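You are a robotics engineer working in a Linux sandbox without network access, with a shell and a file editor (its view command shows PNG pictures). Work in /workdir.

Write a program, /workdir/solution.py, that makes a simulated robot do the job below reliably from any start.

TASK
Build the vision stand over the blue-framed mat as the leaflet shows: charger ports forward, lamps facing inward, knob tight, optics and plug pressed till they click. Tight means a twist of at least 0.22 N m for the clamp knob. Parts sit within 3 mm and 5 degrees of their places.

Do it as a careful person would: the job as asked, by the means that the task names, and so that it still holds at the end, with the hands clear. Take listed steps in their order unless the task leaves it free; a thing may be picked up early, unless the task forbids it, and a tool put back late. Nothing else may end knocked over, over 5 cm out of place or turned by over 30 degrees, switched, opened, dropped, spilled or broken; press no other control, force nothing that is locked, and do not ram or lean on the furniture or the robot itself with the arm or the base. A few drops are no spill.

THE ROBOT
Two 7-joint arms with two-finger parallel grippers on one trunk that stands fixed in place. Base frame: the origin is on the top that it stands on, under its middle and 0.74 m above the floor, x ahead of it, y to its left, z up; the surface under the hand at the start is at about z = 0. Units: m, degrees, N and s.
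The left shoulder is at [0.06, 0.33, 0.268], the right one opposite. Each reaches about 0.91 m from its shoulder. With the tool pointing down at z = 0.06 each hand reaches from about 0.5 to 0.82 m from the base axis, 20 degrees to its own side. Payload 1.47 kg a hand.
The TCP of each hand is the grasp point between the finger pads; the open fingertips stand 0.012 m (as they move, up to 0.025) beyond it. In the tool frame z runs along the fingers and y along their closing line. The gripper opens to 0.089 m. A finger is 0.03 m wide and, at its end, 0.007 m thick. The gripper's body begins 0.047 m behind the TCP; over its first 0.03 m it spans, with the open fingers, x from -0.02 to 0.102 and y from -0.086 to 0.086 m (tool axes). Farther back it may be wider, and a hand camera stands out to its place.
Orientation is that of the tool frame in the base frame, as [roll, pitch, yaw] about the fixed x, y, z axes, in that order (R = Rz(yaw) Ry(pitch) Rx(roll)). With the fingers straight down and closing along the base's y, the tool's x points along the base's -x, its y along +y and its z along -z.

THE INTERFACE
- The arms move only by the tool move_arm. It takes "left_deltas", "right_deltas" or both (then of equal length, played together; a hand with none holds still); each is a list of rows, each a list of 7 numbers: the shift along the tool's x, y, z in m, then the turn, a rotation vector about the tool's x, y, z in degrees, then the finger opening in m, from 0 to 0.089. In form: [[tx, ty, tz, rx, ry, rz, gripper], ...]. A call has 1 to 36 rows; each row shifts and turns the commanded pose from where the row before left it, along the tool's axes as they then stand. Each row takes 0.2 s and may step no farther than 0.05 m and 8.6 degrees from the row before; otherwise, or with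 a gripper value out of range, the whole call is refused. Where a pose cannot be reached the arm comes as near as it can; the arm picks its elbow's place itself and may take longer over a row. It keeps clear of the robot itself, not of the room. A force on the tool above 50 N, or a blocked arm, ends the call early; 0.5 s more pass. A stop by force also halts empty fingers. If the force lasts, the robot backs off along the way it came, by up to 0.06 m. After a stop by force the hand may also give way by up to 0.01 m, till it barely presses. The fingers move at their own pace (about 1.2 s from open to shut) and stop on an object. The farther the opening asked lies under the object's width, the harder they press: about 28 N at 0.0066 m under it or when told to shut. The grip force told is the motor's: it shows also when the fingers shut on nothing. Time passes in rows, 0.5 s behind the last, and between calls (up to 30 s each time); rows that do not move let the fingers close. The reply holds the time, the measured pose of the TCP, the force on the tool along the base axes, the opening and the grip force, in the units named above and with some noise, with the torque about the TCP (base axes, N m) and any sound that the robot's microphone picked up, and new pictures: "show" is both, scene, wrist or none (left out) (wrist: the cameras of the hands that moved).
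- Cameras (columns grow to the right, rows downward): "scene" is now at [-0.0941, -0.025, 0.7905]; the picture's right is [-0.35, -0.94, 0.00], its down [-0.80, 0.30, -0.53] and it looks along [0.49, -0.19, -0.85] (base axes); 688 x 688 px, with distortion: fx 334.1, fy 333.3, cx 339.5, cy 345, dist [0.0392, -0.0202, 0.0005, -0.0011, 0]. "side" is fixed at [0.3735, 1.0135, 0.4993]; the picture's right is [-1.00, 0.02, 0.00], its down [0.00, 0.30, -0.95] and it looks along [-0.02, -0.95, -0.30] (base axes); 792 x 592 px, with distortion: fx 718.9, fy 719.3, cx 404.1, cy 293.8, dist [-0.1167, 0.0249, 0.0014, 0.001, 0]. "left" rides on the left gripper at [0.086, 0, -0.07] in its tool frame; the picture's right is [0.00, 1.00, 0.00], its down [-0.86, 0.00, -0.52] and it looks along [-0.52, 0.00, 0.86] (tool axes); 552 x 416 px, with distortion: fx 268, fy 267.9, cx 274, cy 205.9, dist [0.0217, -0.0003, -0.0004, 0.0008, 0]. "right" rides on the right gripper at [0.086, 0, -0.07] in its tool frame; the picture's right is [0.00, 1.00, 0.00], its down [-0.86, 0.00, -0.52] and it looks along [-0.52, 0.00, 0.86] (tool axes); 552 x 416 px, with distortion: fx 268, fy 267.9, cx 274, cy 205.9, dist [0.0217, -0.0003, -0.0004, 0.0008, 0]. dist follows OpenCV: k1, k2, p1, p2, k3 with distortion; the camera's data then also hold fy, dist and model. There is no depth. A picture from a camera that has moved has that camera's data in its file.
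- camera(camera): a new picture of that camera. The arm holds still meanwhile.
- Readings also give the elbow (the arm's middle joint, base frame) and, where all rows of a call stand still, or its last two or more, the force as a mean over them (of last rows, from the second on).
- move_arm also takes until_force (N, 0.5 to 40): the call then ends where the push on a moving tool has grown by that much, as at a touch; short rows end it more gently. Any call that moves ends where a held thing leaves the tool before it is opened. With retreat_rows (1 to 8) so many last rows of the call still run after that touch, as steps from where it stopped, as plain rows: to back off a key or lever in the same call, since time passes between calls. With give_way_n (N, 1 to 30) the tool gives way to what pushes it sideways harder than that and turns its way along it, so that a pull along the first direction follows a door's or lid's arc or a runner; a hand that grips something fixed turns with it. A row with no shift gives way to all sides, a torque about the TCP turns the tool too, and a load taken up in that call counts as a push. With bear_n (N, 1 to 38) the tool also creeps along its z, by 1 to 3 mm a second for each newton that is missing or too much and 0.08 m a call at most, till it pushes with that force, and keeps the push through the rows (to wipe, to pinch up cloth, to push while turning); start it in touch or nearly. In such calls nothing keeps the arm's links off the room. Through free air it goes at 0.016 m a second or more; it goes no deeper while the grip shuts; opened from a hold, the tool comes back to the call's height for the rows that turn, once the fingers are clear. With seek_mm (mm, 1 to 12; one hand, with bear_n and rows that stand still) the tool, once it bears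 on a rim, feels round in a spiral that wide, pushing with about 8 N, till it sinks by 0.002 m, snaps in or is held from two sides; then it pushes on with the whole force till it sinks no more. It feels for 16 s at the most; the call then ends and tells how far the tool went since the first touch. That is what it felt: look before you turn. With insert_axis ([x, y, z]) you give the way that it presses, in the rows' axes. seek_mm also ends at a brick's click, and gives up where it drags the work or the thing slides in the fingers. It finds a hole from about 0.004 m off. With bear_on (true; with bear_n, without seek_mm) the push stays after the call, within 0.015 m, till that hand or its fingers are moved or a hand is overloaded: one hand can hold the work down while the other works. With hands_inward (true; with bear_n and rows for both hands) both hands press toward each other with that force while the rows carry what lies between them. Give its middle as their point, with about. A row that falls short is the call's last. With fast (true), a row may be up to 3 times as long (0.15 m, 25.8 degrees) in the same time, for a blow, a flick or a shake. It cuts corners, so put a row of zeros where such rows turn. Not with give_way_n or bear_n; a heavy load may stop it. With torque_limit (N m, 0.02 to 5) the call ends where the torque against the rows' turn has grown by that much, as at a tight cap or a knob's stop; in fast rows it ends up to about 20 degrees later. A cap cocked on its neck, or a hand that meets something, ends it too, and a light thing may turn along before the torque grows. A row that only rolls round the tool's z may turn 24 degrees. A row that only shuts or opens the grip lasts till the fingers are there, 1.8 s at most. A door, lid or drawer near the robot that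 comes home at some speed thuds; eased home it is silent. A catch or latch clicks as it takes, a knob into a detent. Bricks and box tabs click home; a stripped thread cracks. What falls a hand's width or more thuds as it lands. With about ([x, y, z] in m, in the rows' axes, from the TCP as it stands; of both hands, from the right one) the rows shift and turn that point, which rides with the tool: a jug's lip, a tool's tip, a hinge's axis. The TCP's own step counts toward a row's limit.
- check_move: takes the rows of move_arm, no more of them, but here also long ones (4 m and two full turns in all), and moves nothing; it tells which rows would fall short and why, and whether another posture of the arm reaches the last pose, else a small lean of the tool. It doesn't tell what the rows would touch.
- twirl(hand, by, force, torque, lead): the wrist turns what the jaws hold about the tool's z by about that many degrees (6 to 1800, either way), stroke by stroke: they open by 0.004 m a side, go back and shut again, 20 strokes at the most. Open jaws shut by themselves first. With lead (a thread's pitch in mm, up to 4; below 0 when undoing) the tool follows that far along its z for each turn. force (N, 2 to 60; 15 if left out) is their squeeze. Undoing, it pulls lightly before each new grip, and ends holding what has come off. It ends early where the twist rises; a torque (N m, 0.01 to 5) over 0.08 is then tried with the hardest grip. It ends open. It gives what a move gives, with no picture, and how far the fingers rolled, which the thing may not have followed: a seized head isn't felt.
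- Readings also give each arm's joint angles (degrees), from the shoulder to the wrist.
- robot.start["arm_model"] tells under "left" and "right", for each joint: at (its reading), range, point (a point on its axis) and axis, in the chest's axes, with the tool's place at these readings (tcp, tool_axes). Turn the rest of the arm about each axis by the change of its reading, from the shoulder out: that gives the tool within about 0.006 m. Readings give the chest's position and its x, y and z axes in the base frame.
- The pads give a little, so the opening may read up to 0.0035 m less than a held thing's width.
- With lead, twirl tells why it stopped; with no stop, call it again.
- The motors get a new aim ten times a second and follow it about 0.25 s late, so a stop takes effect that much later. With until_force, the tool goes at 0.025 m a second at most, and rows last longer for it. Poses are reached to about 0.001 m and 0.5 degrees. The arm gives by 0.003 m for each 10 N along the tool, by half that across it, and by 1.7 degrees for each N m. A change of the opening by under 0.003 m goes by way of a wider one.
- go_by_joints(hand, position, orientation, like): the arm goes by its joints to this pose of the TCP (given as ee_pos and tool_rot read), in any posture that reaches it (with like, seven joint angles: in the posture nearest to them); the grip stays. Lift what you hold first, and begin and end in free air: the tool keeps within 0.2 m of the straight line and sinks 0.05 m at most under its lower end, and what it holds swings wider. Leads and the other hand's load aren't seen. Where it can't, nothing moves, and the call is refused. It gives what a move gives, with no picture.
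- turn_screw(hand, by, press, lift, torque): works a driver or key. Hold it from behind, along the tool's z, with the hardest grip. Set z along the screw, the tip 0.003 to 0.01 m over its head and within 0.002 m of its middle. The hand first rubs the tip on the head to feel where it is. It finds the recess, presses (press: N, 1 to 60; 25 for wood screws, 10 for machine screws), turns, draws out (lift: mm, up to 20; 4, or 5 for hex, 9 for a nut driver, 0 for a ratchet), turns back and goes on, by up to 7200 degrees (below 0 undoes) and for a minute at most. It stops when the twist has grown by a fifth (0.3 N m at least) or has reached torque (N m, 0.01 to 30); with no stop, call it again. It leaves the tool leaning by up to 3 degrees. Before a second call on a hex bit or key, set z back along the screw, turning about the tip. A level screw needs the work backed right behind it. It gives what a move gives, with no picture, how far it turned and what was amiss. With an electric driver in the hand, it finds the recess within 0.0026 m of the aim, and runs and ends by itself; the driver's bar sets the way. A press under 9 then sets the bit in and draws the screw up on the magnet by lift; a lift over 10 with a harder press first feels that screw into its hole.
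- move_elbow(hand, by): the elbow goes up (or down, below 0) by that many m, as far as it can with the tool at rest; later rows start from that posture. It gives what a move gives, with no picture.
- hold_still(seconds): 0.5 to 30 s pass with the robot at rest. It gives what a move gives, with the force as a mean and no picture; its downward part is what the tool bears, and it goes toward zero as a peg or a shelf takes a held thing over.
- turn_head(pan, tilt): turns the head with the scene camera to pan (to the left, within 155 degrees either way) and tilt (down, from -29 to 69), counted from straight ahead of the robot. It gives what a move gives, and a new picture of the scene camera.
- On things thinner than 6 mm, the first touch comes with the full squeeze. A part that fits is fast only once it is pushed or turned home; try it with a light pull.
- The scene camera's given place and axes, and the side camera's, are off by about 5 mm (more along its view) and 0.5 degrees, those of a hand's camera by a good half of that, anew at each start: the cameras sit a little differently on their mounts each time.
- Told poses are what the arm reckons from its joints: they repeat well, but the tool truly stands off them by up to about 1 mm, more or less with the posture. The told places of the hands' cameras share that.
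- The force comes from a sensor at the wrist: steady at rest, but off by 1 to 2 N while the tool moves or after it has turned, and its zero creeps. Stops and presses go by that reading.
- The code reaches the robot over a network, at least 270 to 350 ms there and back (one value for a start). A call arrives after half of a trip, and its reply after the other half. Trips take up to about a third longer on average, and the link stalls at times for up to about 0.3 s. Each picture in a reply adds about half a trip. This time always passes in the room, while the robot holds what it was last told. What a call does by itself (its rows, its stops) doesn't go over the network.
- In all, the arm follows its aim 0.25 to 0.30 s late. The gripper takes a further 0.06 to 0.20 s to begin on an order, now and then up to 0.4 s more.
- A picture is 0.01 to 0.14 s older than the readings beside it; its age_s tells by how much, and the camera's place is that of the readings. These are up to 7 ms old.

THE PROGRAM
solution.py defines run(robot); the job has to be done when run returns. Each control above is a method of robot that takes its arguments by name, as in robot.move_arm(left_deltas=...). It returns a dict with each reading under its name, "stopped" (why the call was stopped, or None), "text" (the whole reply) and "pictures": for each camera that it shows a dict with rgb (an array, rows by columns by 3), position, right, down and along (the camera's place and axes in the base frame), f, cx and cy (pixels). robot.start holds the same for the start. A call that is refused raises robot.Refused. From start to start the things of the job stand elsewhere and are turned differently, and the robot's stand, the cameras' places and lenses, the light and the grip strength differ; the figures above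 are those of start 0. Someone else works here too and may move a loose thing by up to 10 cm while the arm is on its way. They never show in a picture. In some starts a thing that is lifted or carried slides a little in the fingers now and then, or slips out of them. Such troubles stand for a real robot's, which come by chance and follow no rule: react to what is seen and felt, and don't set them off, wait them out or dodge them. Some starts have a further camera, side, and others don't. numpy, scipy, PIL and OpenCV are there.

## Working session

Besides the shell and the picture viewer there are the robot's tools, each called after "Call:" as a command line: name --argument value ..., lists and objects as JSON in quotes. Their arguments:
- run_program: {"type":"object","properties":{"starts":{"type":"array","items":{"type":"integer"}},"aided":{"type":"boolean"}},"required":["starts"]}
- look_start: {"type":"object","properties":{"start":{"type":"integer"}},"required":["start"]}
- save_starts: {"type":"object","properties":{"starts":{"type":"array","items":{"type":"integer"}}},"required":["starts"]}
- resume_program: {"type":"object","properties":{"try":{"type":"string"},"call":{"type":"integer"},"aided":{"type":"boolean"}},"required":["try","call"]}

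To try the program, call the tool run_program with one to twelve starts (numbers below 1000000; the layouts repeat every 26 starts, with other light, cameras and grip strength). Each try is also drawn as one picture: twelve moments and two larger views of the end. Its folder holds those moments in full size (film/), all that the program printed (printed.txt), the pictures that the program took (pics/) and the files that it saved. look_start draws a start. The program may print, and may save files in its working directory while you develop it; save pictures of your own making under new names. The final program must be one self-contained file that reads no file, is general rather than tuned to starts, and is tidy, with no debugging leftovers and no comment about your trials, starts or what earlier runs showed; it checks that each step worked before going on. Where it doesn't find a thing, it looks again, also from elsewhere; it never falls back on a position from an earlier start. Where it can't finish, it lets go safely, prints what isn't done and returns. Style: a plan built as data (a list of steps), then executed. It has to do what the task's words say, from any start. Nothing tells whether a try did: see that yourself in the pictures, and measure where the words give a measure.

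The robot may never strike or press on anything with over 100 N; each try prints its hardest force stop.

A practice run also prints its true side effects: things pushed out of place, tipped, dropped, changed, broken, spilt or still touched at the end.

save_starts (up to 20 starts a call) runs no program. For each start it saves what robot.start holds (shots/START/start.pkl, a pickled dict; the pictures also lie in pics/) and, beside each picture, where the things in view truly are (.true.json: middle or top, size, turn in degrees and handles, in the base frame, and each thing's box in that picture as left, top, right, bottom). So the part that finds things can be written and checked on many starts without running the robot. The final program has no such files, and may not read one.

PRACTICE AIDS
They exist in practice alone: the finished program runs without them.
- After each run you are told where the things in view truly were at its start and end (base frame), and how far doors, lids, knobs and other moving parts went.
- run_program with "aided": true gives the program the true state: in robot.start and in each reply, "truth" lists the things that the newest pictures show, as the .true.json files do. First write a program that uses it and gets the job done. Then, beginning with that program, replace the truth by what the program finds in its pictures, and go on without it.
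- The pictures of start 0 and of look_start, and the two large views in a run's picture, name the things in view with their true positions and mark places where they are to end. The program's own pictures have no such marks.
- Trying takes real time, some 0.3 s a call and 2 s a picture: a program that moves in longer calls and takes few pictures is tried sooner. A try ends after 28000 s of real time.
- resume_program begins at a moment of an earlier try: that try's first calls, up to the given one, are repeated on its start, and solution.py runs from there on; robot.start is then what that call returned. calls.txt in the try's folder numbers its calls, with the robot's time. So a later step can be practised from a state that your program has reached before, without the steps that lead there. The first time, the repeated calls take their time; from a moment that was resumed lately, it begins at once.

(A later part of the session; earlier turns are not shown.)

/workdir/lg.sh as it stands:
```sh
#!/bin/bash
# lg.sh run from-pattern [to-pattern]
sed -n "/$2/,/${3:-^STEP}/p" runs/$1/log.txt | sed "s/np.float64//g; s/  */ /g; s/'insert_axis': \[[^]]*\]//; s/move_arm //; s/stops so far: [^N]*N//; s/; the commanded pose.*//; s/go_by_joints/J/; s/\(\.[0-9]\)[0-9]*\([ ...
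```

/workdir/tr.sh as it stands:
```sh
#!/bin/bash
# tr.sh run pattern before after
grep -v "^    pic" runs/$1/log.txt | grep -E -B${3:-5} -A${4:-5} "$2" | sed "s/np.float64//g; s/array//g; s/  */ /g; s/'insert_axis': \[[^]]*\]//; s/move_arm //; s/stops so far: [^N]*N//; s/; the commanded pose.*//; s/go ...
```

Call:
run_program --starts '[2,4,5,26,32,39]' --aided true

```text
start 2: the program ran to its end; ended at 2041 s after 731 calls; force stops 0; side effects: none; picture: runs/028_start2/film.png
truly, at the start (base frame, m): corner peg middle [0.412, -0.174, 0.008], turned 168.0 degrees; corner peg middle [0.33, -0.058, 0.015], turned -147.0 degrees; corner peg middle [0.214, -0.362, 0.008], turned 87.0 degrees; corner peg middle [0.121, -0.133, 0.015], turned -63.0 degrees; side lamp middle [0.497, -0.144, 0.032], turned -27.0 degrees; side lamp middle [0.191, -0.191, 0.032], turned -79.0 degrees; part nest middle [0.076, -0.552, 0.008], turned 120.0 degrees; demo charger middle [0.222, -0.488, 0.015], turned -71.0 degrees; column middle [0.41, -0.594, 0.085], turned 91.0 degrees; camera arm middle [0.444, -0.48, 0.01], turned -90.0 degrees; clamp collar middle [0.466, -0.051, 0.005], turned -126.0 degrees; clamp knob middle [0.535, -0.018, 0.011], turned 79.0 degrees; ring light middle [0.614, -0.579, 0.014], turned 170.0 degrees; lens middle [0.316, -0.553, 0.021], turned -72.0 degrees; camera middle [0.11, -0.42, 0.019], turned 88.0 degrees; radio plug middle [0.177, -0.319, 0.018], turned 9.0 degrees
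truly, at the end (base frame, m): corner peg middle [0.273, -0.243, 0.019], turned 40.0 degrees; corner peg middle [0.273, -0.367, 0.019], turned -11.0 degrees; corner peg middle [0.397, -0.243, 0.019], turned 11.0 degrees; side lamp middle [0.335, -0.212, 0.036], turned -90.0 degrees; side lamp middle [0.335, -0.398, 0.036], turned 90.0 degrees; part nest middle [0.335, -0.305, 0.024], turned 89.0 degrees; demo charger middle [0.335, -0.305, 0.039], turned -91.0 degrees; column middle [0.448, -0.305, 0.101], turned 90.0 degrees; camera arm middle [0.384, -0.305, 0.154], turned -90.0 degrees; clamp collar middle [0.448, -0.305, 0.171], turned -6.0 degrees; clamp knob middle [0.498, -0.317, 0.017], turned 26.0 degrees; ring light middle [0.149, 0.022, 0.014], turned -53.0 degrees; lens middle [0.405, -0.584, 0.018], turned -140.0 degrees; camera middle [0.085, -0.158, 0.019], turned 178.0 degrees; radio plug middle [0.177, -0.319, 0.018], turned 9.0 degrees; laser pointer middle [0.127, -0.079, 0.019], turned -39.0 degrees
While handling the red peg: the fingers did not get round the red peg.
While handling the red peg: the red peg is not where it was.
While handling the camera arm: the right arm was stopped: stopped in row 1 (right hand): the held thing left the tool; the commanded pose is now the measured one.
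While handling the clamp knob: the right arm was stopped: stopped (right hand): the held thing left the tool; the commanded pose is now the measured one.
While handling the lens: the right arm was stopped: stopped (right hand): the held thing left the tool; the commanded pose is now the measured one.
While handling the radio plug: the fingers missed the radio plug.
Stopping: the clamp knob could not be fitted.
Not done: clamp knob, purple pin, ring light, lens, camera, radio plug.
1782 1280 cpu 312 MB 516 07:30:15

start 4: the program ran to its end; ended at 1563 s after 533 calls; force stops 0; side effects: none; picture: runs/028_start4/film.png
truly, at the start (base frame, m): corner peg middle [0.213, -0.196, 0.015], turned 137.0 degrees; corner peg middle [0.219, 0.067, 0.008], turned -178.0 degrees; corner peg middle [0.47, 0.034, 0.015], turned -61.0 degrees; corner peg middle [0.427, 0.047, 0.015], turned -142.0 degrees; side lamp middle [0.135, -0.109, 0.032], turned -158.0 degrees; side lamp middle [0.495, -0.05, 0.032], turned 19.0 degrees; part nest middle [0.204, -0.38, 0.008], turned -124.0 degrees; demo charger middle [0.057, -0.463, 0.015], turned 124.0 degrees; column middle [0.319, -0.403, 0.085], turned -26.0 degrees; camera arm middle [0.432, -0.445, 0.01], turned -16.0 degrees; clamp collar middle [0.499, -0.245, 0.005], turned 12.0 degrees; clamp knob middle [0.265, 0.057, 0.011], turned -158.0 degrees; ring light middle [0.185, -0.255, 0.014], turned -177.0 degrees; lens middle [0.613, -0.481, 0.021], turned 122.0 degrees; camera middle [0.212, -0.116, 0.019], turned 76.0 degrees; radio plug middle [0.193, 0.139, 0.018], turned -5.0 degrees
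truly, at the end (base frame, m): corner peg middle [0.273, -0.143, 0.019], turned -156.0 degrees; corner peg middle [0.273, -0.267, 0.019], turned 102.0 degrees; corner peg middle [0.397, -0.143, 0.019], turned -46.0 degrees; corner peg middle [0.397, -0.267, 0.019], turned -142.0 degrees; side lamp middle [0.135, -0.109, 0.032], turned -158.0 degrees; side lamp middle [0.495, -0.05, 0.032], turned 19.0 degrees; part nest middle [0.336, -0.205, 0.024], turned -90.0 degrees; demo charger middle [0.057, -0.463, 0.015], turned 124.0 degrees; column middle [0.319, -0.403, 0.085], turned -26.0 degrees; camera arm middle [0.432, -0.445, 0.01], turned -16.0 degrees; clamp collar middle [0.499, -0.245, 0.005], turned 12.0 degrees; clamp knob middle [0.265, 0.057, 0.011], turned -158.0 degrees; ring light middle [0.185, -0.255, 0.014], turned -177.0 degrees; lens middle [0.613, -0.481, 0.021], turned 122.0 degrees; camera middle [0.212, -0.116, 0.019], turned 76.0 degrees; radio plug middle [0.193, 0.139, 0.018], turned -5.0 degrees
While handling the green peg: the left arm cannot reach that far.
While handling the green peg: the left arm has no clear way.
While handling the green peg: the left arm has no clear way.
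While handling the green peg: the left arm has no clear way.
While handling the part nest: the right arm was stopped: stopped in row 11 (right hand): the held thing left the tool; the commanded pose is now the measured one.
While handling the part nest: the left arm cannot reach that far.
While handling the part nest: the left arm cannot reach that far.
While handling the part nest: the part nest lies otherwise than it seemed to.
While handling the part nest: the part nest lies otherwise than it seemed to.
While handling the part nest: the left arm cannot reach that far.
While handling the part nest: the left arm cannot reach that far.
Stopping: the part nest could not be fitted.
Not done: part nest, charger, side lamp, side lamp, column, camera arm, clamp collar, clamp knob, purple pin, ring light, lens, camera, radio plug.
1349 868 cpu 300 MB 496 07:22:42

start 5: the program ran to its end; ended at 3005 s after 1051 calls; force stops 0; side effects: none; picture: runs/028_start5/film.png
truly, at the start (base frame, m): corner peg middle [0.226, 0.208, 0.008], turned -59.0 degrees; corner peg middle [0.258, 0.074, 0.008], turned -1.0 degrees; corner peg middle [0.166, -0.083, 0.015], turned 18.0 degrees; corner peg middle [0.171, 0.073, 0.015], turned 99.0 degrees; side lamp middle [0.303, 0.218, 0.015], turned -2.0 degrees; side lamp middle [0.225, -0.155, 0.032], turned 96.0 degrees; part nest middle [0.187, -0.284, 0.008], turned 87.0 degrees; demo charger middle [0.134, -0.192, 0.015], turned -111.0 degrees; column middle [0.363, -0.297, 0.085], turned 63.0 degrees; camera arm middle [0.434, -0.22, 0.01], turned -85.0 degrees; clamp collar middle [0.543, 0.274, 0.005], turned 177.0 degrees; clamp knob middle [0.462, 0.206, 0.011], turned -27.0 degrees; ring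 light middle [0.591, -0.344, 0.014], turned 151.0 degrees; lens middle [0.3, -0.215, 0.021], turned 165.0 degrees; camera middle [0.122, -0.017, 0.019], turned 118.0 degrees; radio plug middle [0.277, 0.214, 0.008], turned -7.0 degrees
truly, at the end (base frame, m): corner peg middle [0.226, 0.208, 0.008], turned -59.0 degrees; corner peg middle [0.258, 0.074, 0.008], turned -1.0 degrees; corner peg middle [0.397, 0.007, 0.019], turned 113.0 degrees; corner peg middle [0.397, -0.117, 0.019], turned 104.0 degrees; side lamp middle [0.303, 0.218, 0.015], turned -2.0 degrees; side lamp middle [0.064, -0.109, 0.032], turned -84.0 degrees; part nest middle [0.187, -0.284, 0.008], turned 87.0 degrees; demo charger middle [0.134, -0.192, 0.015], turned -111.0 degrees; column middle [0.363, -0.297, 0.085], turned 63.0 degrees; camera arm middle [0.434, -0.22, 0.01], turned -85.0 degrees; clamp collar middle [0.543, 0.274, 0.005], turned 177.0 degrees; clamp knob middle [0.462, 0.206, 0.011], turned -27.0 degrees; ring light middle [0.591, -0.344, 0.014], turned 151.0 degrees; lens middle [0.164, -0.09, 0.021], turned 167.0 degrees; camera middle [0.122, -0.017, 0.019], turned 118.0 degrees; radio plug middle [0.277, 0.214, 0.008], turned -7.0 degrees
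While handling the side lamp: the side lamp lies otherwise than it seemed to.
Stopping: the green peg could not be fitted.
Not done: green peg, red peg, part nest, charger, side lamp, side lamp, column, camera arm, clamp collar, clamp knob, purple pin, ring light, lens, camera, radio plug.
2577 1921 cpu 484 MB 568 07:43:06

start 26: the program ran to its end; ended at 2480 s after 876 calls; force stops 0; side effects: none; picture: runs/028_start26/film.png
truly, at the start (base frame, m): corner peg middle [0.483, -0.05, 0.008], turned -5.0 degrees; corner peg middle [0.107, -0.099, 0.015], turned 7.0 degrees; corner peg middle [0.494, -0.174, 0.015], turned 38.0 degrees; corner peg middle [0.124, -0.24, 0.015], turned 175.0 degrees; side lamp middle [0.161, 0.027, 0.032], turned -69.0 degrees; side lamp middle [0.189, -0.263, 0.032], turned 74.0 degrees; part nest middle [0.313, -0.375, 0.008], turned 85.0 degrees; demo charger middle [0.263, -0.462, 0.015], turned -39.0 degrees; column middle [0.507, -0.463, 0.085], turned -66.0 degrees; camera arm middle [0.444, -0.38, 0.01], turned -90.0 degrees; clamp collar middle [0.502, -0.005, 0.005], turned -19.0 degrees; clamp knob middle [0.427, 0.069, 0.011], turned 0.0 degrees; ring light middle [0.416, -0.491, 0.014], turned -71.0 degrees; lens middle [0.136, -0.399, 0.021], turned -124.0 degrees; camera middle [0.196, -0.126, 0.019], turned 54.0 degrees; radio plug middle [0.581, 0.073, 0.018], turned -50.0 degrees
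truly, at the end (base frame, m): corner peg middle [0.273, -0.143, 0.019], turned 120.0 degrees; corner peg middle [0.273, -0.267, 0.019], turned -2.0 degrees; corner peg middle [0.397, -0.143, 0.019], turned -31.0 degrees; corner peg middle [0.397, -0.267, 0.019], turned -159.0 degrees; side lamp middle [0.335, -0.298, 0.036], turned 90.0 degrees; side lamp middle [0.335, -0.112, 0.036], turned -90.0 degrees; part nest middle [0.335, -0.205, 0.024], turned 90.0 degrees; demo charger middle [0.334, -0.205, 0.039], turned -90.0 degrees; column middle [0.447, -0.205, 0.101], turned 0.0 degrees; camera arm middle [0.384, -0.205, 0.154], turned -90.0 degrees; clamp collar middle [0.502, -0.005, 0.005], turned -19.0 degrees; clamp knob middle [0.427, 0.069, 0.011], turned 0.0 degrees; ring light middle [0.416, -0.491, 0.014], turned -71.0 degrees; lens middle [0.136, -0.399, 0.021], turned -124.0 degrees; camera middle [0.196, -0.126, 0.019], turned 54.0 degrees; radio plug middle [0.581, 0.073, 0.018], turned -50.0 degrees
While handling the red peg: the left arm was stopped: stopped in row 10 (left hand): the held thing left the tool; the commanded pose is now the measured one.
While handling the red peg: the fingers did not get round the red peg.
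While handling the red peg: the red peg is not where it was.
While handling the red peg: the left arm was stopped: stopped in row 11 (left hand): the held thing left the tool; the commanded pose is now the measured one.
While handling the red peg: the left arm was stopped: stopped (left hand): the held thing left the tool; the commanded pose is now the measured one.
While handling the clamp collar: the fingers did not get round the clamp collar.
While handling the clamp collar: the fingers did not get round the clamp collar.
While handling the clamp collar: the fingers did not get round the clamp collar.
While handling the clamp collar: the fingers did not get round the clamp collar.
While handling the clamp collar: the fingers did not get round the clamp collar.
While handling the clamp collar: the fingers did not get round the clamp collar.
While handling the clamp collar: the fingers did not get round the clamp collar.
While handling the clamp collar: the fingers did not get round the clamp collar.
While handling the clamp collar: the fingers did not get round the clamp collar.
While handling the clamp collar: the fingers did not get round the clamp collar.
While handling the clamp collar: the fingers did not get round the clamp collar.
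While handling the clamp collar: the fingers did not get round the clamp collar.
Stopping: the clamp collar could not be fitted.
Not done: clamp collar, clamp knob, purple pin, ring light, lens, camera, radio plug.
2144 1517 cpu 444 MB 590 07:36:22

start 32: the program ran to its end; ended at 2068 s after 761 calls; force stops 0; side effects: none; picture: runs/028_start32/film.png
truly, at the start (base frame, m): corner peg middle [0.509, -0.046, 0.015], turned 84.0 degrees; corner peg middle [0.401, -0.028, 0.008], turned 179.0 degrees; corner peg middle [0.196, -0.27, 0.015], turned -127.0 degrees; corner peg middle [0.078, 0.076, 0.015], turned 40.0 degrees; side lamp middle [0.45, -0.035, 0.032], turned -108.0 degrees; side lamp middle [0.141, -0.26, 0.032], turned 18.0 degrees; part nest middle [0.156, -0.136, 0.008], turned -60.0 degrees; demo charger middle [0.127, -0.425, 0.015], turned 40.0 degrees; column middle [0.512, -0.431, 0.085], turned -101.0 degrees; camera arm middle [0.421, -0.318, 0.01], turned -85.0 degrees; clamp collar middle [0.486, 0.019, 0.005], turned -66.0 degrees; clamp knob middle [0.191, -0.047, 0.011], turned -39.0 degrees; ring light middle [0.278, -0.428, 0.014], turned -65.0 degrees; lens middle [0.256, -0.319, 0.021], turned -2.0 degrees; camera middle [0.407, -0.423, 0.019], turned 119.0 degrees; radio plug middle [0.109, 0.0, 0.018], turned 173.0 degrees
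truly, at the end (base frame, m): corner peg middle [0.273, -0.093, 0.019], turned 98.0 degrees; corner peg middle [0.273, -0.217, 0.019], turned -125.0 degrees; corner peg middle [0.397, -0.093, 0.019], turned -17.0 degrees; corner peg middle [0.397, -0.217, 0.019], turned -155.0 degrees; side lamp middle [0.335, -0.248, 0.036], turned 90.0 degrees; side lamp middle [0.335, -0.062, 0.036], turned -90.0 degrees; part nest middle [0.335, -0.155, 0.024], turned -90.0 degrees; demo charger middle [0.334, -0.155, 0.039], turned -90.0 degrees; column middle [0.447, -0.155, 0.101], turned 180.0 degrees; camera arm middle [0.384, -0.155, 0.155], turned -90.0 degrees; clamp collar middle [0.447, -0.155, 0.17], turned 110.0 degrees; clamp knob middle [0.447, -0.155, 0.186], turned 98.0 degrees; ring light middle [0.334, -0.155, 0.154], turned 53.0 degrees; lens middle [0.334, -0.155, 0.167], turned -37.0 degrees; camera middle [0.333, -0.155, 0.201], turned -142.0 degrees; radio plug middle [0.334, -0.155, 0.228], turned 131.0 degrees
While handling the side lamp: the side lamp lies otherwise than it seemed to.
While handling the green peg: the fingers did not get round the green peg.
While handling the charger: the charger lies otherwise than it seemed to.
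While handling the charger: the charger lies otherwise than it seemed to.
While handling the side lamp: the left arm cannot reach that far.
While handling the side lamp: the right arm cannot reach that far.
The vision stand is built.
1915 1491 cpu 241 MB 518 07:32:08

start 39: the program ran to its end; ended at 1690 s after 591 calls; force stops 0; side effects: none; picture: runs/028_start39/film.png
truly, at the start (base frame, m): corner peg middle [0.125, 0.06, 0.015], turned -40.0 degrees; corner peg middle [0.128, -0.06, 0.015], turned -69.0 degrees; corner peg middle [0.368, 0.118, 0.015], turned 99.0 degrees; corner peg middle [0.205, -0.202, 0.008], turned 91.0 degrees; side lamp middle [0.549, 0.082, 0.032], turned -89.0 degrees; side lamp middle [0.228, -0.108, 0.032], turned 153.0 degrees; part nest middle [0.152, -0.189, 0.008], turned -98.0 degrees; demo charger middle [0.27, -0.443, 0.015], turned -7.0 degrees; column middle [0.558, -0.435, 0.085], turned -108.0 degrees; camera arm middle [0.444, -0.33, 0.01], turned -90.0 degrees; clamp collar middle [0.497, -0.188, 0.005], turned 124.0 degrees; clamp knob middle [0.32, -0.027, 0.011], turned 52.0 degrees; ring light middle [0.212, -0.33, 0.014], turned 121.0 degrees; lens middle [0.386, -0.457, 0.021], turned -107.0 degrees; camera middle [0.321, -0.368, 0.019], turned 8.0 degrees; radio plug middle [0.171, -0.084, 0.018], turned 134.0 degrees
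truly, at the end (base frame, m): corner peg middle [0.273, -0.093, 0.019], turned 179.0 degrees; corner peg middle [0.273, -0.217, 0.019], turned -162.0 degrees; corner peg middle [0.397, -0.093, 0.019], turned -164.0 degrees; corner peg middle [0.397, -0.217, 0.019], turned -101.0 degrees; side lamp middle [0.335, -0.062, 0.036], turned -90.0 degrees; side lamp middle [0.335, -0.248, 0.036], turned 90.0 degrees; part nest middle [0.335, -0.155, 0.024], turned 90.0 degrees; demo charger middle [0.335, -0.155, 0.039], turned -90.0 degrees; column middle [0.447, -0.155, 0.101], turned -90.0 degrees; camera arm middle [0.384, -0.155, 0.155], turned -90.0 degrees; clamp collar middle [0.447, -0.155, 0.17], turned -1.0 degrees; clamp knob middle [0.447, -0.155, 0.186], turned 176.0 degrees; ring light middle [0.334, -0.155, 0.155], turned 14.0 degrees; lens middle [0.334, -0.155, 0.167], turned -87.0 degrees; camera middle [0.334, -0.155, 0.201], turned 31.0 degrees; radio plug middle [0.333, -0.155, 0.229], turned 169.0 degrees
The vision stand is built.
1422 1077 cpu 182 MB 463 07:23:57
```

```bash
cd /workdir; W=200 ./tr.sh 028_start26 "STEP clamp collar" 0 0; W=170 ./lg.sh 028_start26 "STEP clamp collar" "TROUBLE" | head -40 | sed 's/ M \[[^]]*\]//'
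```

```text
STEP clamp collar 16.9 right 0 Grasp 90 0 [0. 0. 8.] Spare None 90 90 MB491
--
STEP clamp collar 14.3 right 0 Grasp -90 180 [2.5 0. 6. ] Spare None 90 90 MB492
--
STEP clamp collar 17.4 right 0 Grasp -110 180 [-5. 0. 2.] Spare None 90 90 MB501
--
STEP clamp collar 15.6 right 0 Grasp -90 180 [-7.5 0. 8. ] Spare None 90 90 MB494
--
STEP clamp collar 14.8 right 0 Grasp 90 0 [2.5 0. 6. ] Spare None 103 90 MB495
--
STEP clamp collar 18.3 left 0 Grasp 90 0 [5. 0. 6.] Spare None 90 90 MB520
--
STEP clamp collar 9.1 left 0 Grasp 60 75 [0. 0. 4.] Seat 0.015 90 0 MB495
--
STEP clamp collar 19.2 left 0 Grasp 90 0 [2.5 0. 8. ] Spare None 107 90 MB495
--
STEP clamp collar 19.0 left 0 Grasp -90 180 [-2.5 0. 6. ] Spare None 105 90 MB495
--
STEP clamp collar 17.7 right 0 Grasp 90 0 [2.5 0. 6. ] Spare None 105 90 MB496
--
STEP clamp collar 17.8 right 0 Grasp -90 180 [-2.5 0. 4. ] Spare None 105 90 MB515
--
STEP clamp collar 17.2 right 0 Grasp -90 180 [-2.5 0. 4. ] Spare None 90 90 MB501
STEP clamp collar 16.9 right 0 Grasp 90 0 [0. 0. 8.] Spare None 90 90 MB491
 #650 J r t 1818.5 p [268.9 158.7 130.3] F [-1.8 -3.3 1.4] w 88.4 0.1 dq0 q[ 76 18 -10 111 4 51 -30]
 #651 r 1r {'show': 'wrist'} t 1820.3 p [268.8 158.8 130.1] F [-1.7 -3.3 1.6] w 39.7 0.1 
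recheck clamp collar [0. 1.91] 0.45 [268.2 161.43 13.04] ('TRUE', [0.502, -0.005, 0.005], -19.0, 0, [0.0, 0.01])
 #652 r 5r t 1822.6 p [268.6 158.2 89.9] F [-1.6 -3.4 2. ] w 39.7 0.0 
 #653 r 1r {'show': 'wrist'} t 1823.6 p [268.6 158.2 90.1] F [-1.6 -3.6 2.1] w 39.7 0.0 
recheck clamp collar [0. 0.87] 0.37 [268.21 163.84 13.03] ('TRUE', [0.502, -0.005, 0.005], -19.0, 0, [0.0, 0.01])
 #654 r 13r {'until_force': 5} t 1827.3 p [267.3 164.3 43.8] F [-0.2 -0.3 0.4] w 39.7 0.8 stopped in row 12 (right hand): the force on the tool change
short [0.01 0.26]
TROUBLE the fingers did not get round the clamp collar
STEP clamp collar 14.3 right 0 Grasp -90 180 [2.5 0. 6. ] Spare None 90 90 MB492
 #665 J r t 1866.4 p [249.4 159.9 132.2] F [-0.2 0. -0.3] w 88.7 0.1 dq2 q[ 75 17 -6 112 2 51 158]
 #666 r 1r {'show': 'wrist'} t 1868.5 p [249. 160.1 132.1] F [-0.3 -0.1 -0.5] w 30.7 0.1 
recheck clamp collar [0. 1.52] 0.27 [251.09 164.45 13.03] ('TRUE', [0.502, -0.005, 0.005], -19.0, 0, [0.0, 0.01])
 #667 r 7r t 1871.1 p [248.1 160.8 71.6] F [-0.1 -0.2 -0.6] w 30.7 0.0 
 #668 r 1r {'show': 'wrist'} t 1872.1 p [247.9 160.8 71.7] F [-0.4 -0.3 -0.3] w 30.7 0.2 
recheck clamp collar [0. 0.39] 0.22 [251.49 168.49 13.04] ('TRUE', [0.502, -0.005, 0.005], -19.0, 0, [0.0, 0.01])
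 #669 r 10r {'until_force': 5} t 1875.1 p [250.5 167.2 44.7] F [-0.2 0.4 0.9] w 31.3 0.0 stopped in row 9 (right hand): the force on the tool change
short [0.01 0.37]
TROUBLE the fingers did not get round the clamp collar
STEP clamp collar 17.4 right 0 Grasp -110 180 [-5. 0. 2.] Spare None 90 90 MB501
 #680 J r t 1914.8 p [250. 163.1 135.7] F [ 0.4 -0.2 -0.4] w 88.7 0.0 dq6 q[ 85 9 -18 129 24 26 136]
 #681 r 1r {'show': 'wrist'} t 1916.6 p [250. 163.2 135.6] F [ 0.5 -0.3 -0.8] w 36.0 0.2 
recheck clamp collar [0. 0.26] 0.22 [251.38 168.75 12.91] ('TRUE', [0.502, -0.005, 0.005], -19.0, 0, [0.0, 0.01])
 #682 r 5r t 1918.8 p [250. 164.3 76.9] F [ 0.4 0. -0.6] w 36.0 0.0 
 #683 r 1r {'show': 'wrist'} t 1919.9 p [249.8 164.2 77. ] F [ 0.5 -0.1 -0.8] w 36.0 0.2 
recheck clamp collar [0. 0.22] 0.22 [251.61 167.41 12.89] ('TRUE', [0.502, -0.005, 0.005], -19.0, 0, [0.0, 0.01])
 #684 r 9r {'until_force': 5} t 1922.8 p [249.9 165.5 48.1] F [-1. 0.3 1.3] w 36.0 0.1 stopped in row 9 (right hand): the force on the tool changed 
short [0.01 0.31]
TROUBLE the fingers did not get round the clamp collar
STEP clamp collar 15.6 right 0 Grasp -90 180 [-7.5 0. 8. ] Spare None 90 90 MB494
 #695 J r t 1963.8 p [270.5 166.4 129.4] F [-0.4 0.5 0.4] w 88.4 0.0 dq4 q[ 62 19 5 109 -2 52 -23]
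 #696 r 1r {'show': 'wrist'} t 1965.7 p [270.5 166.5 129.5] F [-0.4 0.7 0.8] w 33.1 0.0 
recheck clamp collar [0. 0.03] 0.44 [269.3 176.61 12.94] ('TRUE', [0.502, -0.005, 0.005], -19.0, 0, [0.0, 0.01])
 #697 r 5r t 1968.0 p [270.5 167.2 89.7] F [0. 0.4 0.6] w 33.1 0.1 
 #698 r 1r {'show': 'wrist'} t 1969.0 p [269.7 167.3 90.3] F [-0.3 0.1 0.6] w 33.1 0.0 
recheck clamp collar [0. 0.98] 0.38 [269.73 178.13 12.92] ('TRUE', [0.502, -0.005, 0.005], -19.0, 0, [0.0, 0.01])
 #699 r 14r {'until_force': 5} t 1972.6 p [269.6 171.4 44.4] F [0.6 0.3 1. ] w 33.1 0.1 stopped in row 12 (right hand): the force on the tool changed b
short [0.01 0.29]
TROUBLE the fingers did not get round the clamp collar
```

```bash
cd /workdir && W=170 ./tr.sh 028_start5 "^(STEP|TROUBLE|study)" 0 0 | grep -v "^--"; echo; W=190 ./tr.sh 028_start4 "^(STEP|TROUBLE|study|seated)" 0 0 | grep -v "^--"
```

```text
STEP black peg 0.9 right 0 Grasp 0 120 [0. 0. 6.] Seat 0.0 1 0 MB302
study yellow peg 4 [(0.44), (0.48)] [0. 0.] 0 [164.83 -82.74 14.63] ('TRUE', [0.166, -0.083, 0.015], 18.0, 0, [0.0, 0.03])
STEP yellow peg 0.7 left 0 Grasp 0 90 [0. 0. 6.] Seat 0.0 0 0 MB331
study green peg 4 [(0.2)] [ 0.01 24.01] 90 [255.78 76.91 7.49] ('TRUE', [0.258, 0.074, 0.008], -1.0, 90, [-0.002, 0.017])
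study green peg 4 [(0.32), (0.27)] [0. 1.] 90 [256.1 75.3 5.32] ('TRUE', [0.258, 0.074, 0.008], -1.0, 90, [-0.002, 0.017])
STEP side lamp 5.2 left 0 Grasp 0 90 [ 0. 0. 10.] Spare None 0 0 MB538
TROUBLE the side lamp lies otherwise than it seemed to
STEP side lamp 5.1 left 0 Grasp 0 270 [ 0. 0. 10.] Spare None 0 0 MB531
STEP purple pin 5.3 right 0 Grasp 0 15 [0. 0. 4.] Spare None 0 0 MB541
STEP lens 4.0 left 0 Grasp 0 0 [ 0. 0. 10.] Spare None 0 0 MB543
STEP lens 5.3 left 0 Grasp 0 0 [ 0. 0. 10.] Spare None 0 0 MB537
STEP lens 5.4 left 0 Grasp 0 0 [ 0. 0. 10.] Spare None 0 0 MB543
STEP lens 5.5 left 0 Grasp 0 0 [ 0. 0. 10.] Spare None 0 0 MB501
STEP lens 5.4 left 0 Grasp 0 0 [ 0. 0. 10.] Spare None 0 0 MB489
STEP lens 5.4 left 0 Grasp 0 0 [ 0. 0. 10.] Spare None 0 0 MB505
STEP lens 5.4 left 0 Grasp 0 0 [ 0. 0. 10.] Spare None 0 0 MB540
STEP lens 5.3 left 0 Grasp 0 0 [ 0. 0. 10.] Spare None 0 0 MB546
STEP lens 5.4 left 0 Grasp 0 0 [ 0. 0. 10.] Spare None 0 0 MB507

study black peg 4 [(0.48), (0.47)] [0. 0.] 0 [425.49 47.99 14.91] ('TRUE', [0.427, 0.047, 0.015], -142.0, 0, [0.0, 0.03])
STEP black peg 2.4 left 0 Grasp 0 15 [5. 0. 2.] Seat 0.0 0 0 MB350
seated [-0.19 -0.15 -0.8 -0.01 -0.01 0. ] 0.52 True [ 396.18 -265.05 20.03] ('TRUE', [0.397, -0.267, 0.019], -142.0, 0, [0.004, 0.034]) 
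study yellow peg 4 [(0.5), (0.53)] [0. 0.] 0 [468.54 35.24 14.8 ] ('TRUE', [0.47, 0.034, 0.015], -61.0, 0, [0.0, 0.03])
STEP yellow peg 1.0 left 0 Grasp 0 150 [0. 0. 6.] Seat 0.0 0 0 MB371
seated [-0.03 0.21 -0.82 -0.01 0.02 0. ] 0.65 True [ 397.34 -140.9 19.62] ('TRUE', [0.397, -0.143, 0.019], -46.0, 0, [0.004, 0.034]) 
study green peg 4 [(0.53), (0.53)] [0. 9.02] 90 [216.89 68.5 7.95] ('TRUE', [0.219, 0.067, 0.008], -178.0, 90, [-0.003, 0.019])
STEP green peg 17.2 right 0 Grasp 90 0 [0. 0. 4.] Spare None 90 90 MB417
study green peg 4 [(0.52), (0.51)] [0. 3.03] 90 [144.12 -18.92 7.83] ('TRUE', [0.145, -0.019, 0.008], -175.0, 90, [-0.003, 0.019])
STEP green peg 13.7 left 0 Grasp -30 315 [ 7.5 0. -4. ] Seat 0.0 90 0 MB415
TROUBLE the left arm cannot reach that far
STEP green peg 12.3 left 0 Grasp 60 150 [-2.5 0. 0. ] Seat 0.007 90 0 MB408
TROUBLE the left arm has no clear way
STEP green peg 13.8 left 0 Grasp 60 150 [-2.5 0. 0. ] Seat 0.007 90 0 MB407
TROUBLE the left arm has no clear way
STEP green peg 14.4 left 0 Grasp 60 45 [-2.5 0. 0. ] Seat 0.007 90 0 MB406
TROUBLE the left arm has no clear way
STEP green peg 14.1 right 0 Grasp -45 315 [ 5. 0. -2.] Seat 0.007 90 0 MB406
seated [-0.42 0.14 -0.77 -0.02 -0.03 -0. ] 0.77 True [ 271.61 -265.07 19.15] ('TRUE', [0.273, -0.267, 0.019], 102.0, 0, [0.004, 0.034]) 
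STEP red peg 1.4 left 0 Grasp 0 135 [0. 0. 6.] Seat 0.0 0 0 MB409
seated [-0.19 0.13 -0.8 -0.01 0.03 0. ] 0.7 True [ 273.53 -140.99 19.38] ('TRUE', [0.273, -0.143, 0.019], -156.0, 0, [0.004, 0.034]) 
study part nest 4 [(0.58)] [0. 0.21] 0 [ 203.47 -379.79 7.69] ('TRUE', [0.204, -0.38, 0.008], -124.0, 0, [0.0, 0.016])
STEP part nest 5.8 right 0 Grasp -15 180 [ 0. 0. -2.] Seat 0 0 0 MB406
TROUBLE the right arm was stopped: stopped in row 11 (right hand): the held thing left the tool
study part nest 4 [(0.58), (0.62)] [0. 5.92] 180 [ 383.79 -211.09 25.03] ('TRUE', [0.385, -0.212, 0.027], -6.0, 174, [0.016, 0.038])
STEP part nest 25.3 right 0 Grasp 135 90 [-15. 0. -4.] Spare None 180 90 MB425
study part nest 4 [(0.76), (0.43)] [0. 0.44] 90 [144.87 23.2 30.48] ('TRUE', [0.146, 0.023, 0.03], 45.0, 90, [0.0, 0.06])
STEP part nest 11.0 right 0 Grasp -90 270 [ 0. 0. 10.] Spare None 90 90 MB435
study part nest 4 [(0.53), (0.68)] [ 0. 179.88] 90 [ 82.42 141.2 29.88] ('TRUE', [0.085, 0.141, 0.03], 135.0, 90, [0.0, 0.06])
STEP part nest 11.1 right 0 Grasp -90 270 [ 0. 0. 10.] Spare None 90 90 MB442
study part nest 4 [(0.48), (0.48)] [ 0. 89.74] 90 [142.95 61.6 30.37] ('TRUE', [0.145, 0.06, 0.03], 90.0, 90, [0.0, 0.06])
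STEP part nest 11.9 left 0 Grasp -45 0 [-10. 0. 0.] Seat 0 90 0 MB435
TROUBLE the left arm cannot reach that far
STEP part nest 11.9 left 0 Grasp 45 180 [ 0. 0. -6.] Seat 0 90 0 MB438
TROUBLE the left arm cannot reach that far
STEP part nest 12.5 left 0 Grasp 90 0 [ 0. 0. -6.] Spare None 90 90 MB438
TROUBLE the part nest lies otherwise than it seemed to
STEP part nest 12.9 left 0 Grasp 90 0 [ 0. 0. -6.] Spare None 90 90 MB438
TROUBLE the part nest lies otherwise than it seemed to
STEP part nest 13.7 left 0 Grasp 60 90 [15. 0. 10.] Seat 0 90 0 MB438
TROUBLE the left arm cannot reach that far
STEP part nest 13.2 left 0 Grasp 90 270 [ 0. 0. -6.] Spare None 90 90 MB438
study part nest 4 [(0.52), (0.54)] [0. 0.08] 90 [142.34 -19.54 30.26] ('TRUE', [0.144, -0.021, 0.03], 90.0, 90, [0.0, 0.06])
STEP part nest 7.9 left 0 Grasp -30 270 [ 0. 0. -6.] Seat 0 90 0 MB450
TROUBLE the left arm cannot reach that far
STEP part nest 8.1 right 0 Grasp -30 90 [-2.5 0. -2. ] Seat 0 90 0 MB453
seated [ 0.58 1.13 -0.81 -0.06 0.07 0.33] 0.14 True [ 334.32 -204.68 24.35] ('TRUE', [0.336, -0.205, 0.024], -90.0, 180, [0.016, 0.032]) 
study part nest 4 [(0.27), (0.75)] [ 0. 179.96] 180 [ 335.01 -204.6 23.91] ('TRUE', [0.336, -0.205, 0.024], -90.0, 180, [0.016, 0.032])
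```

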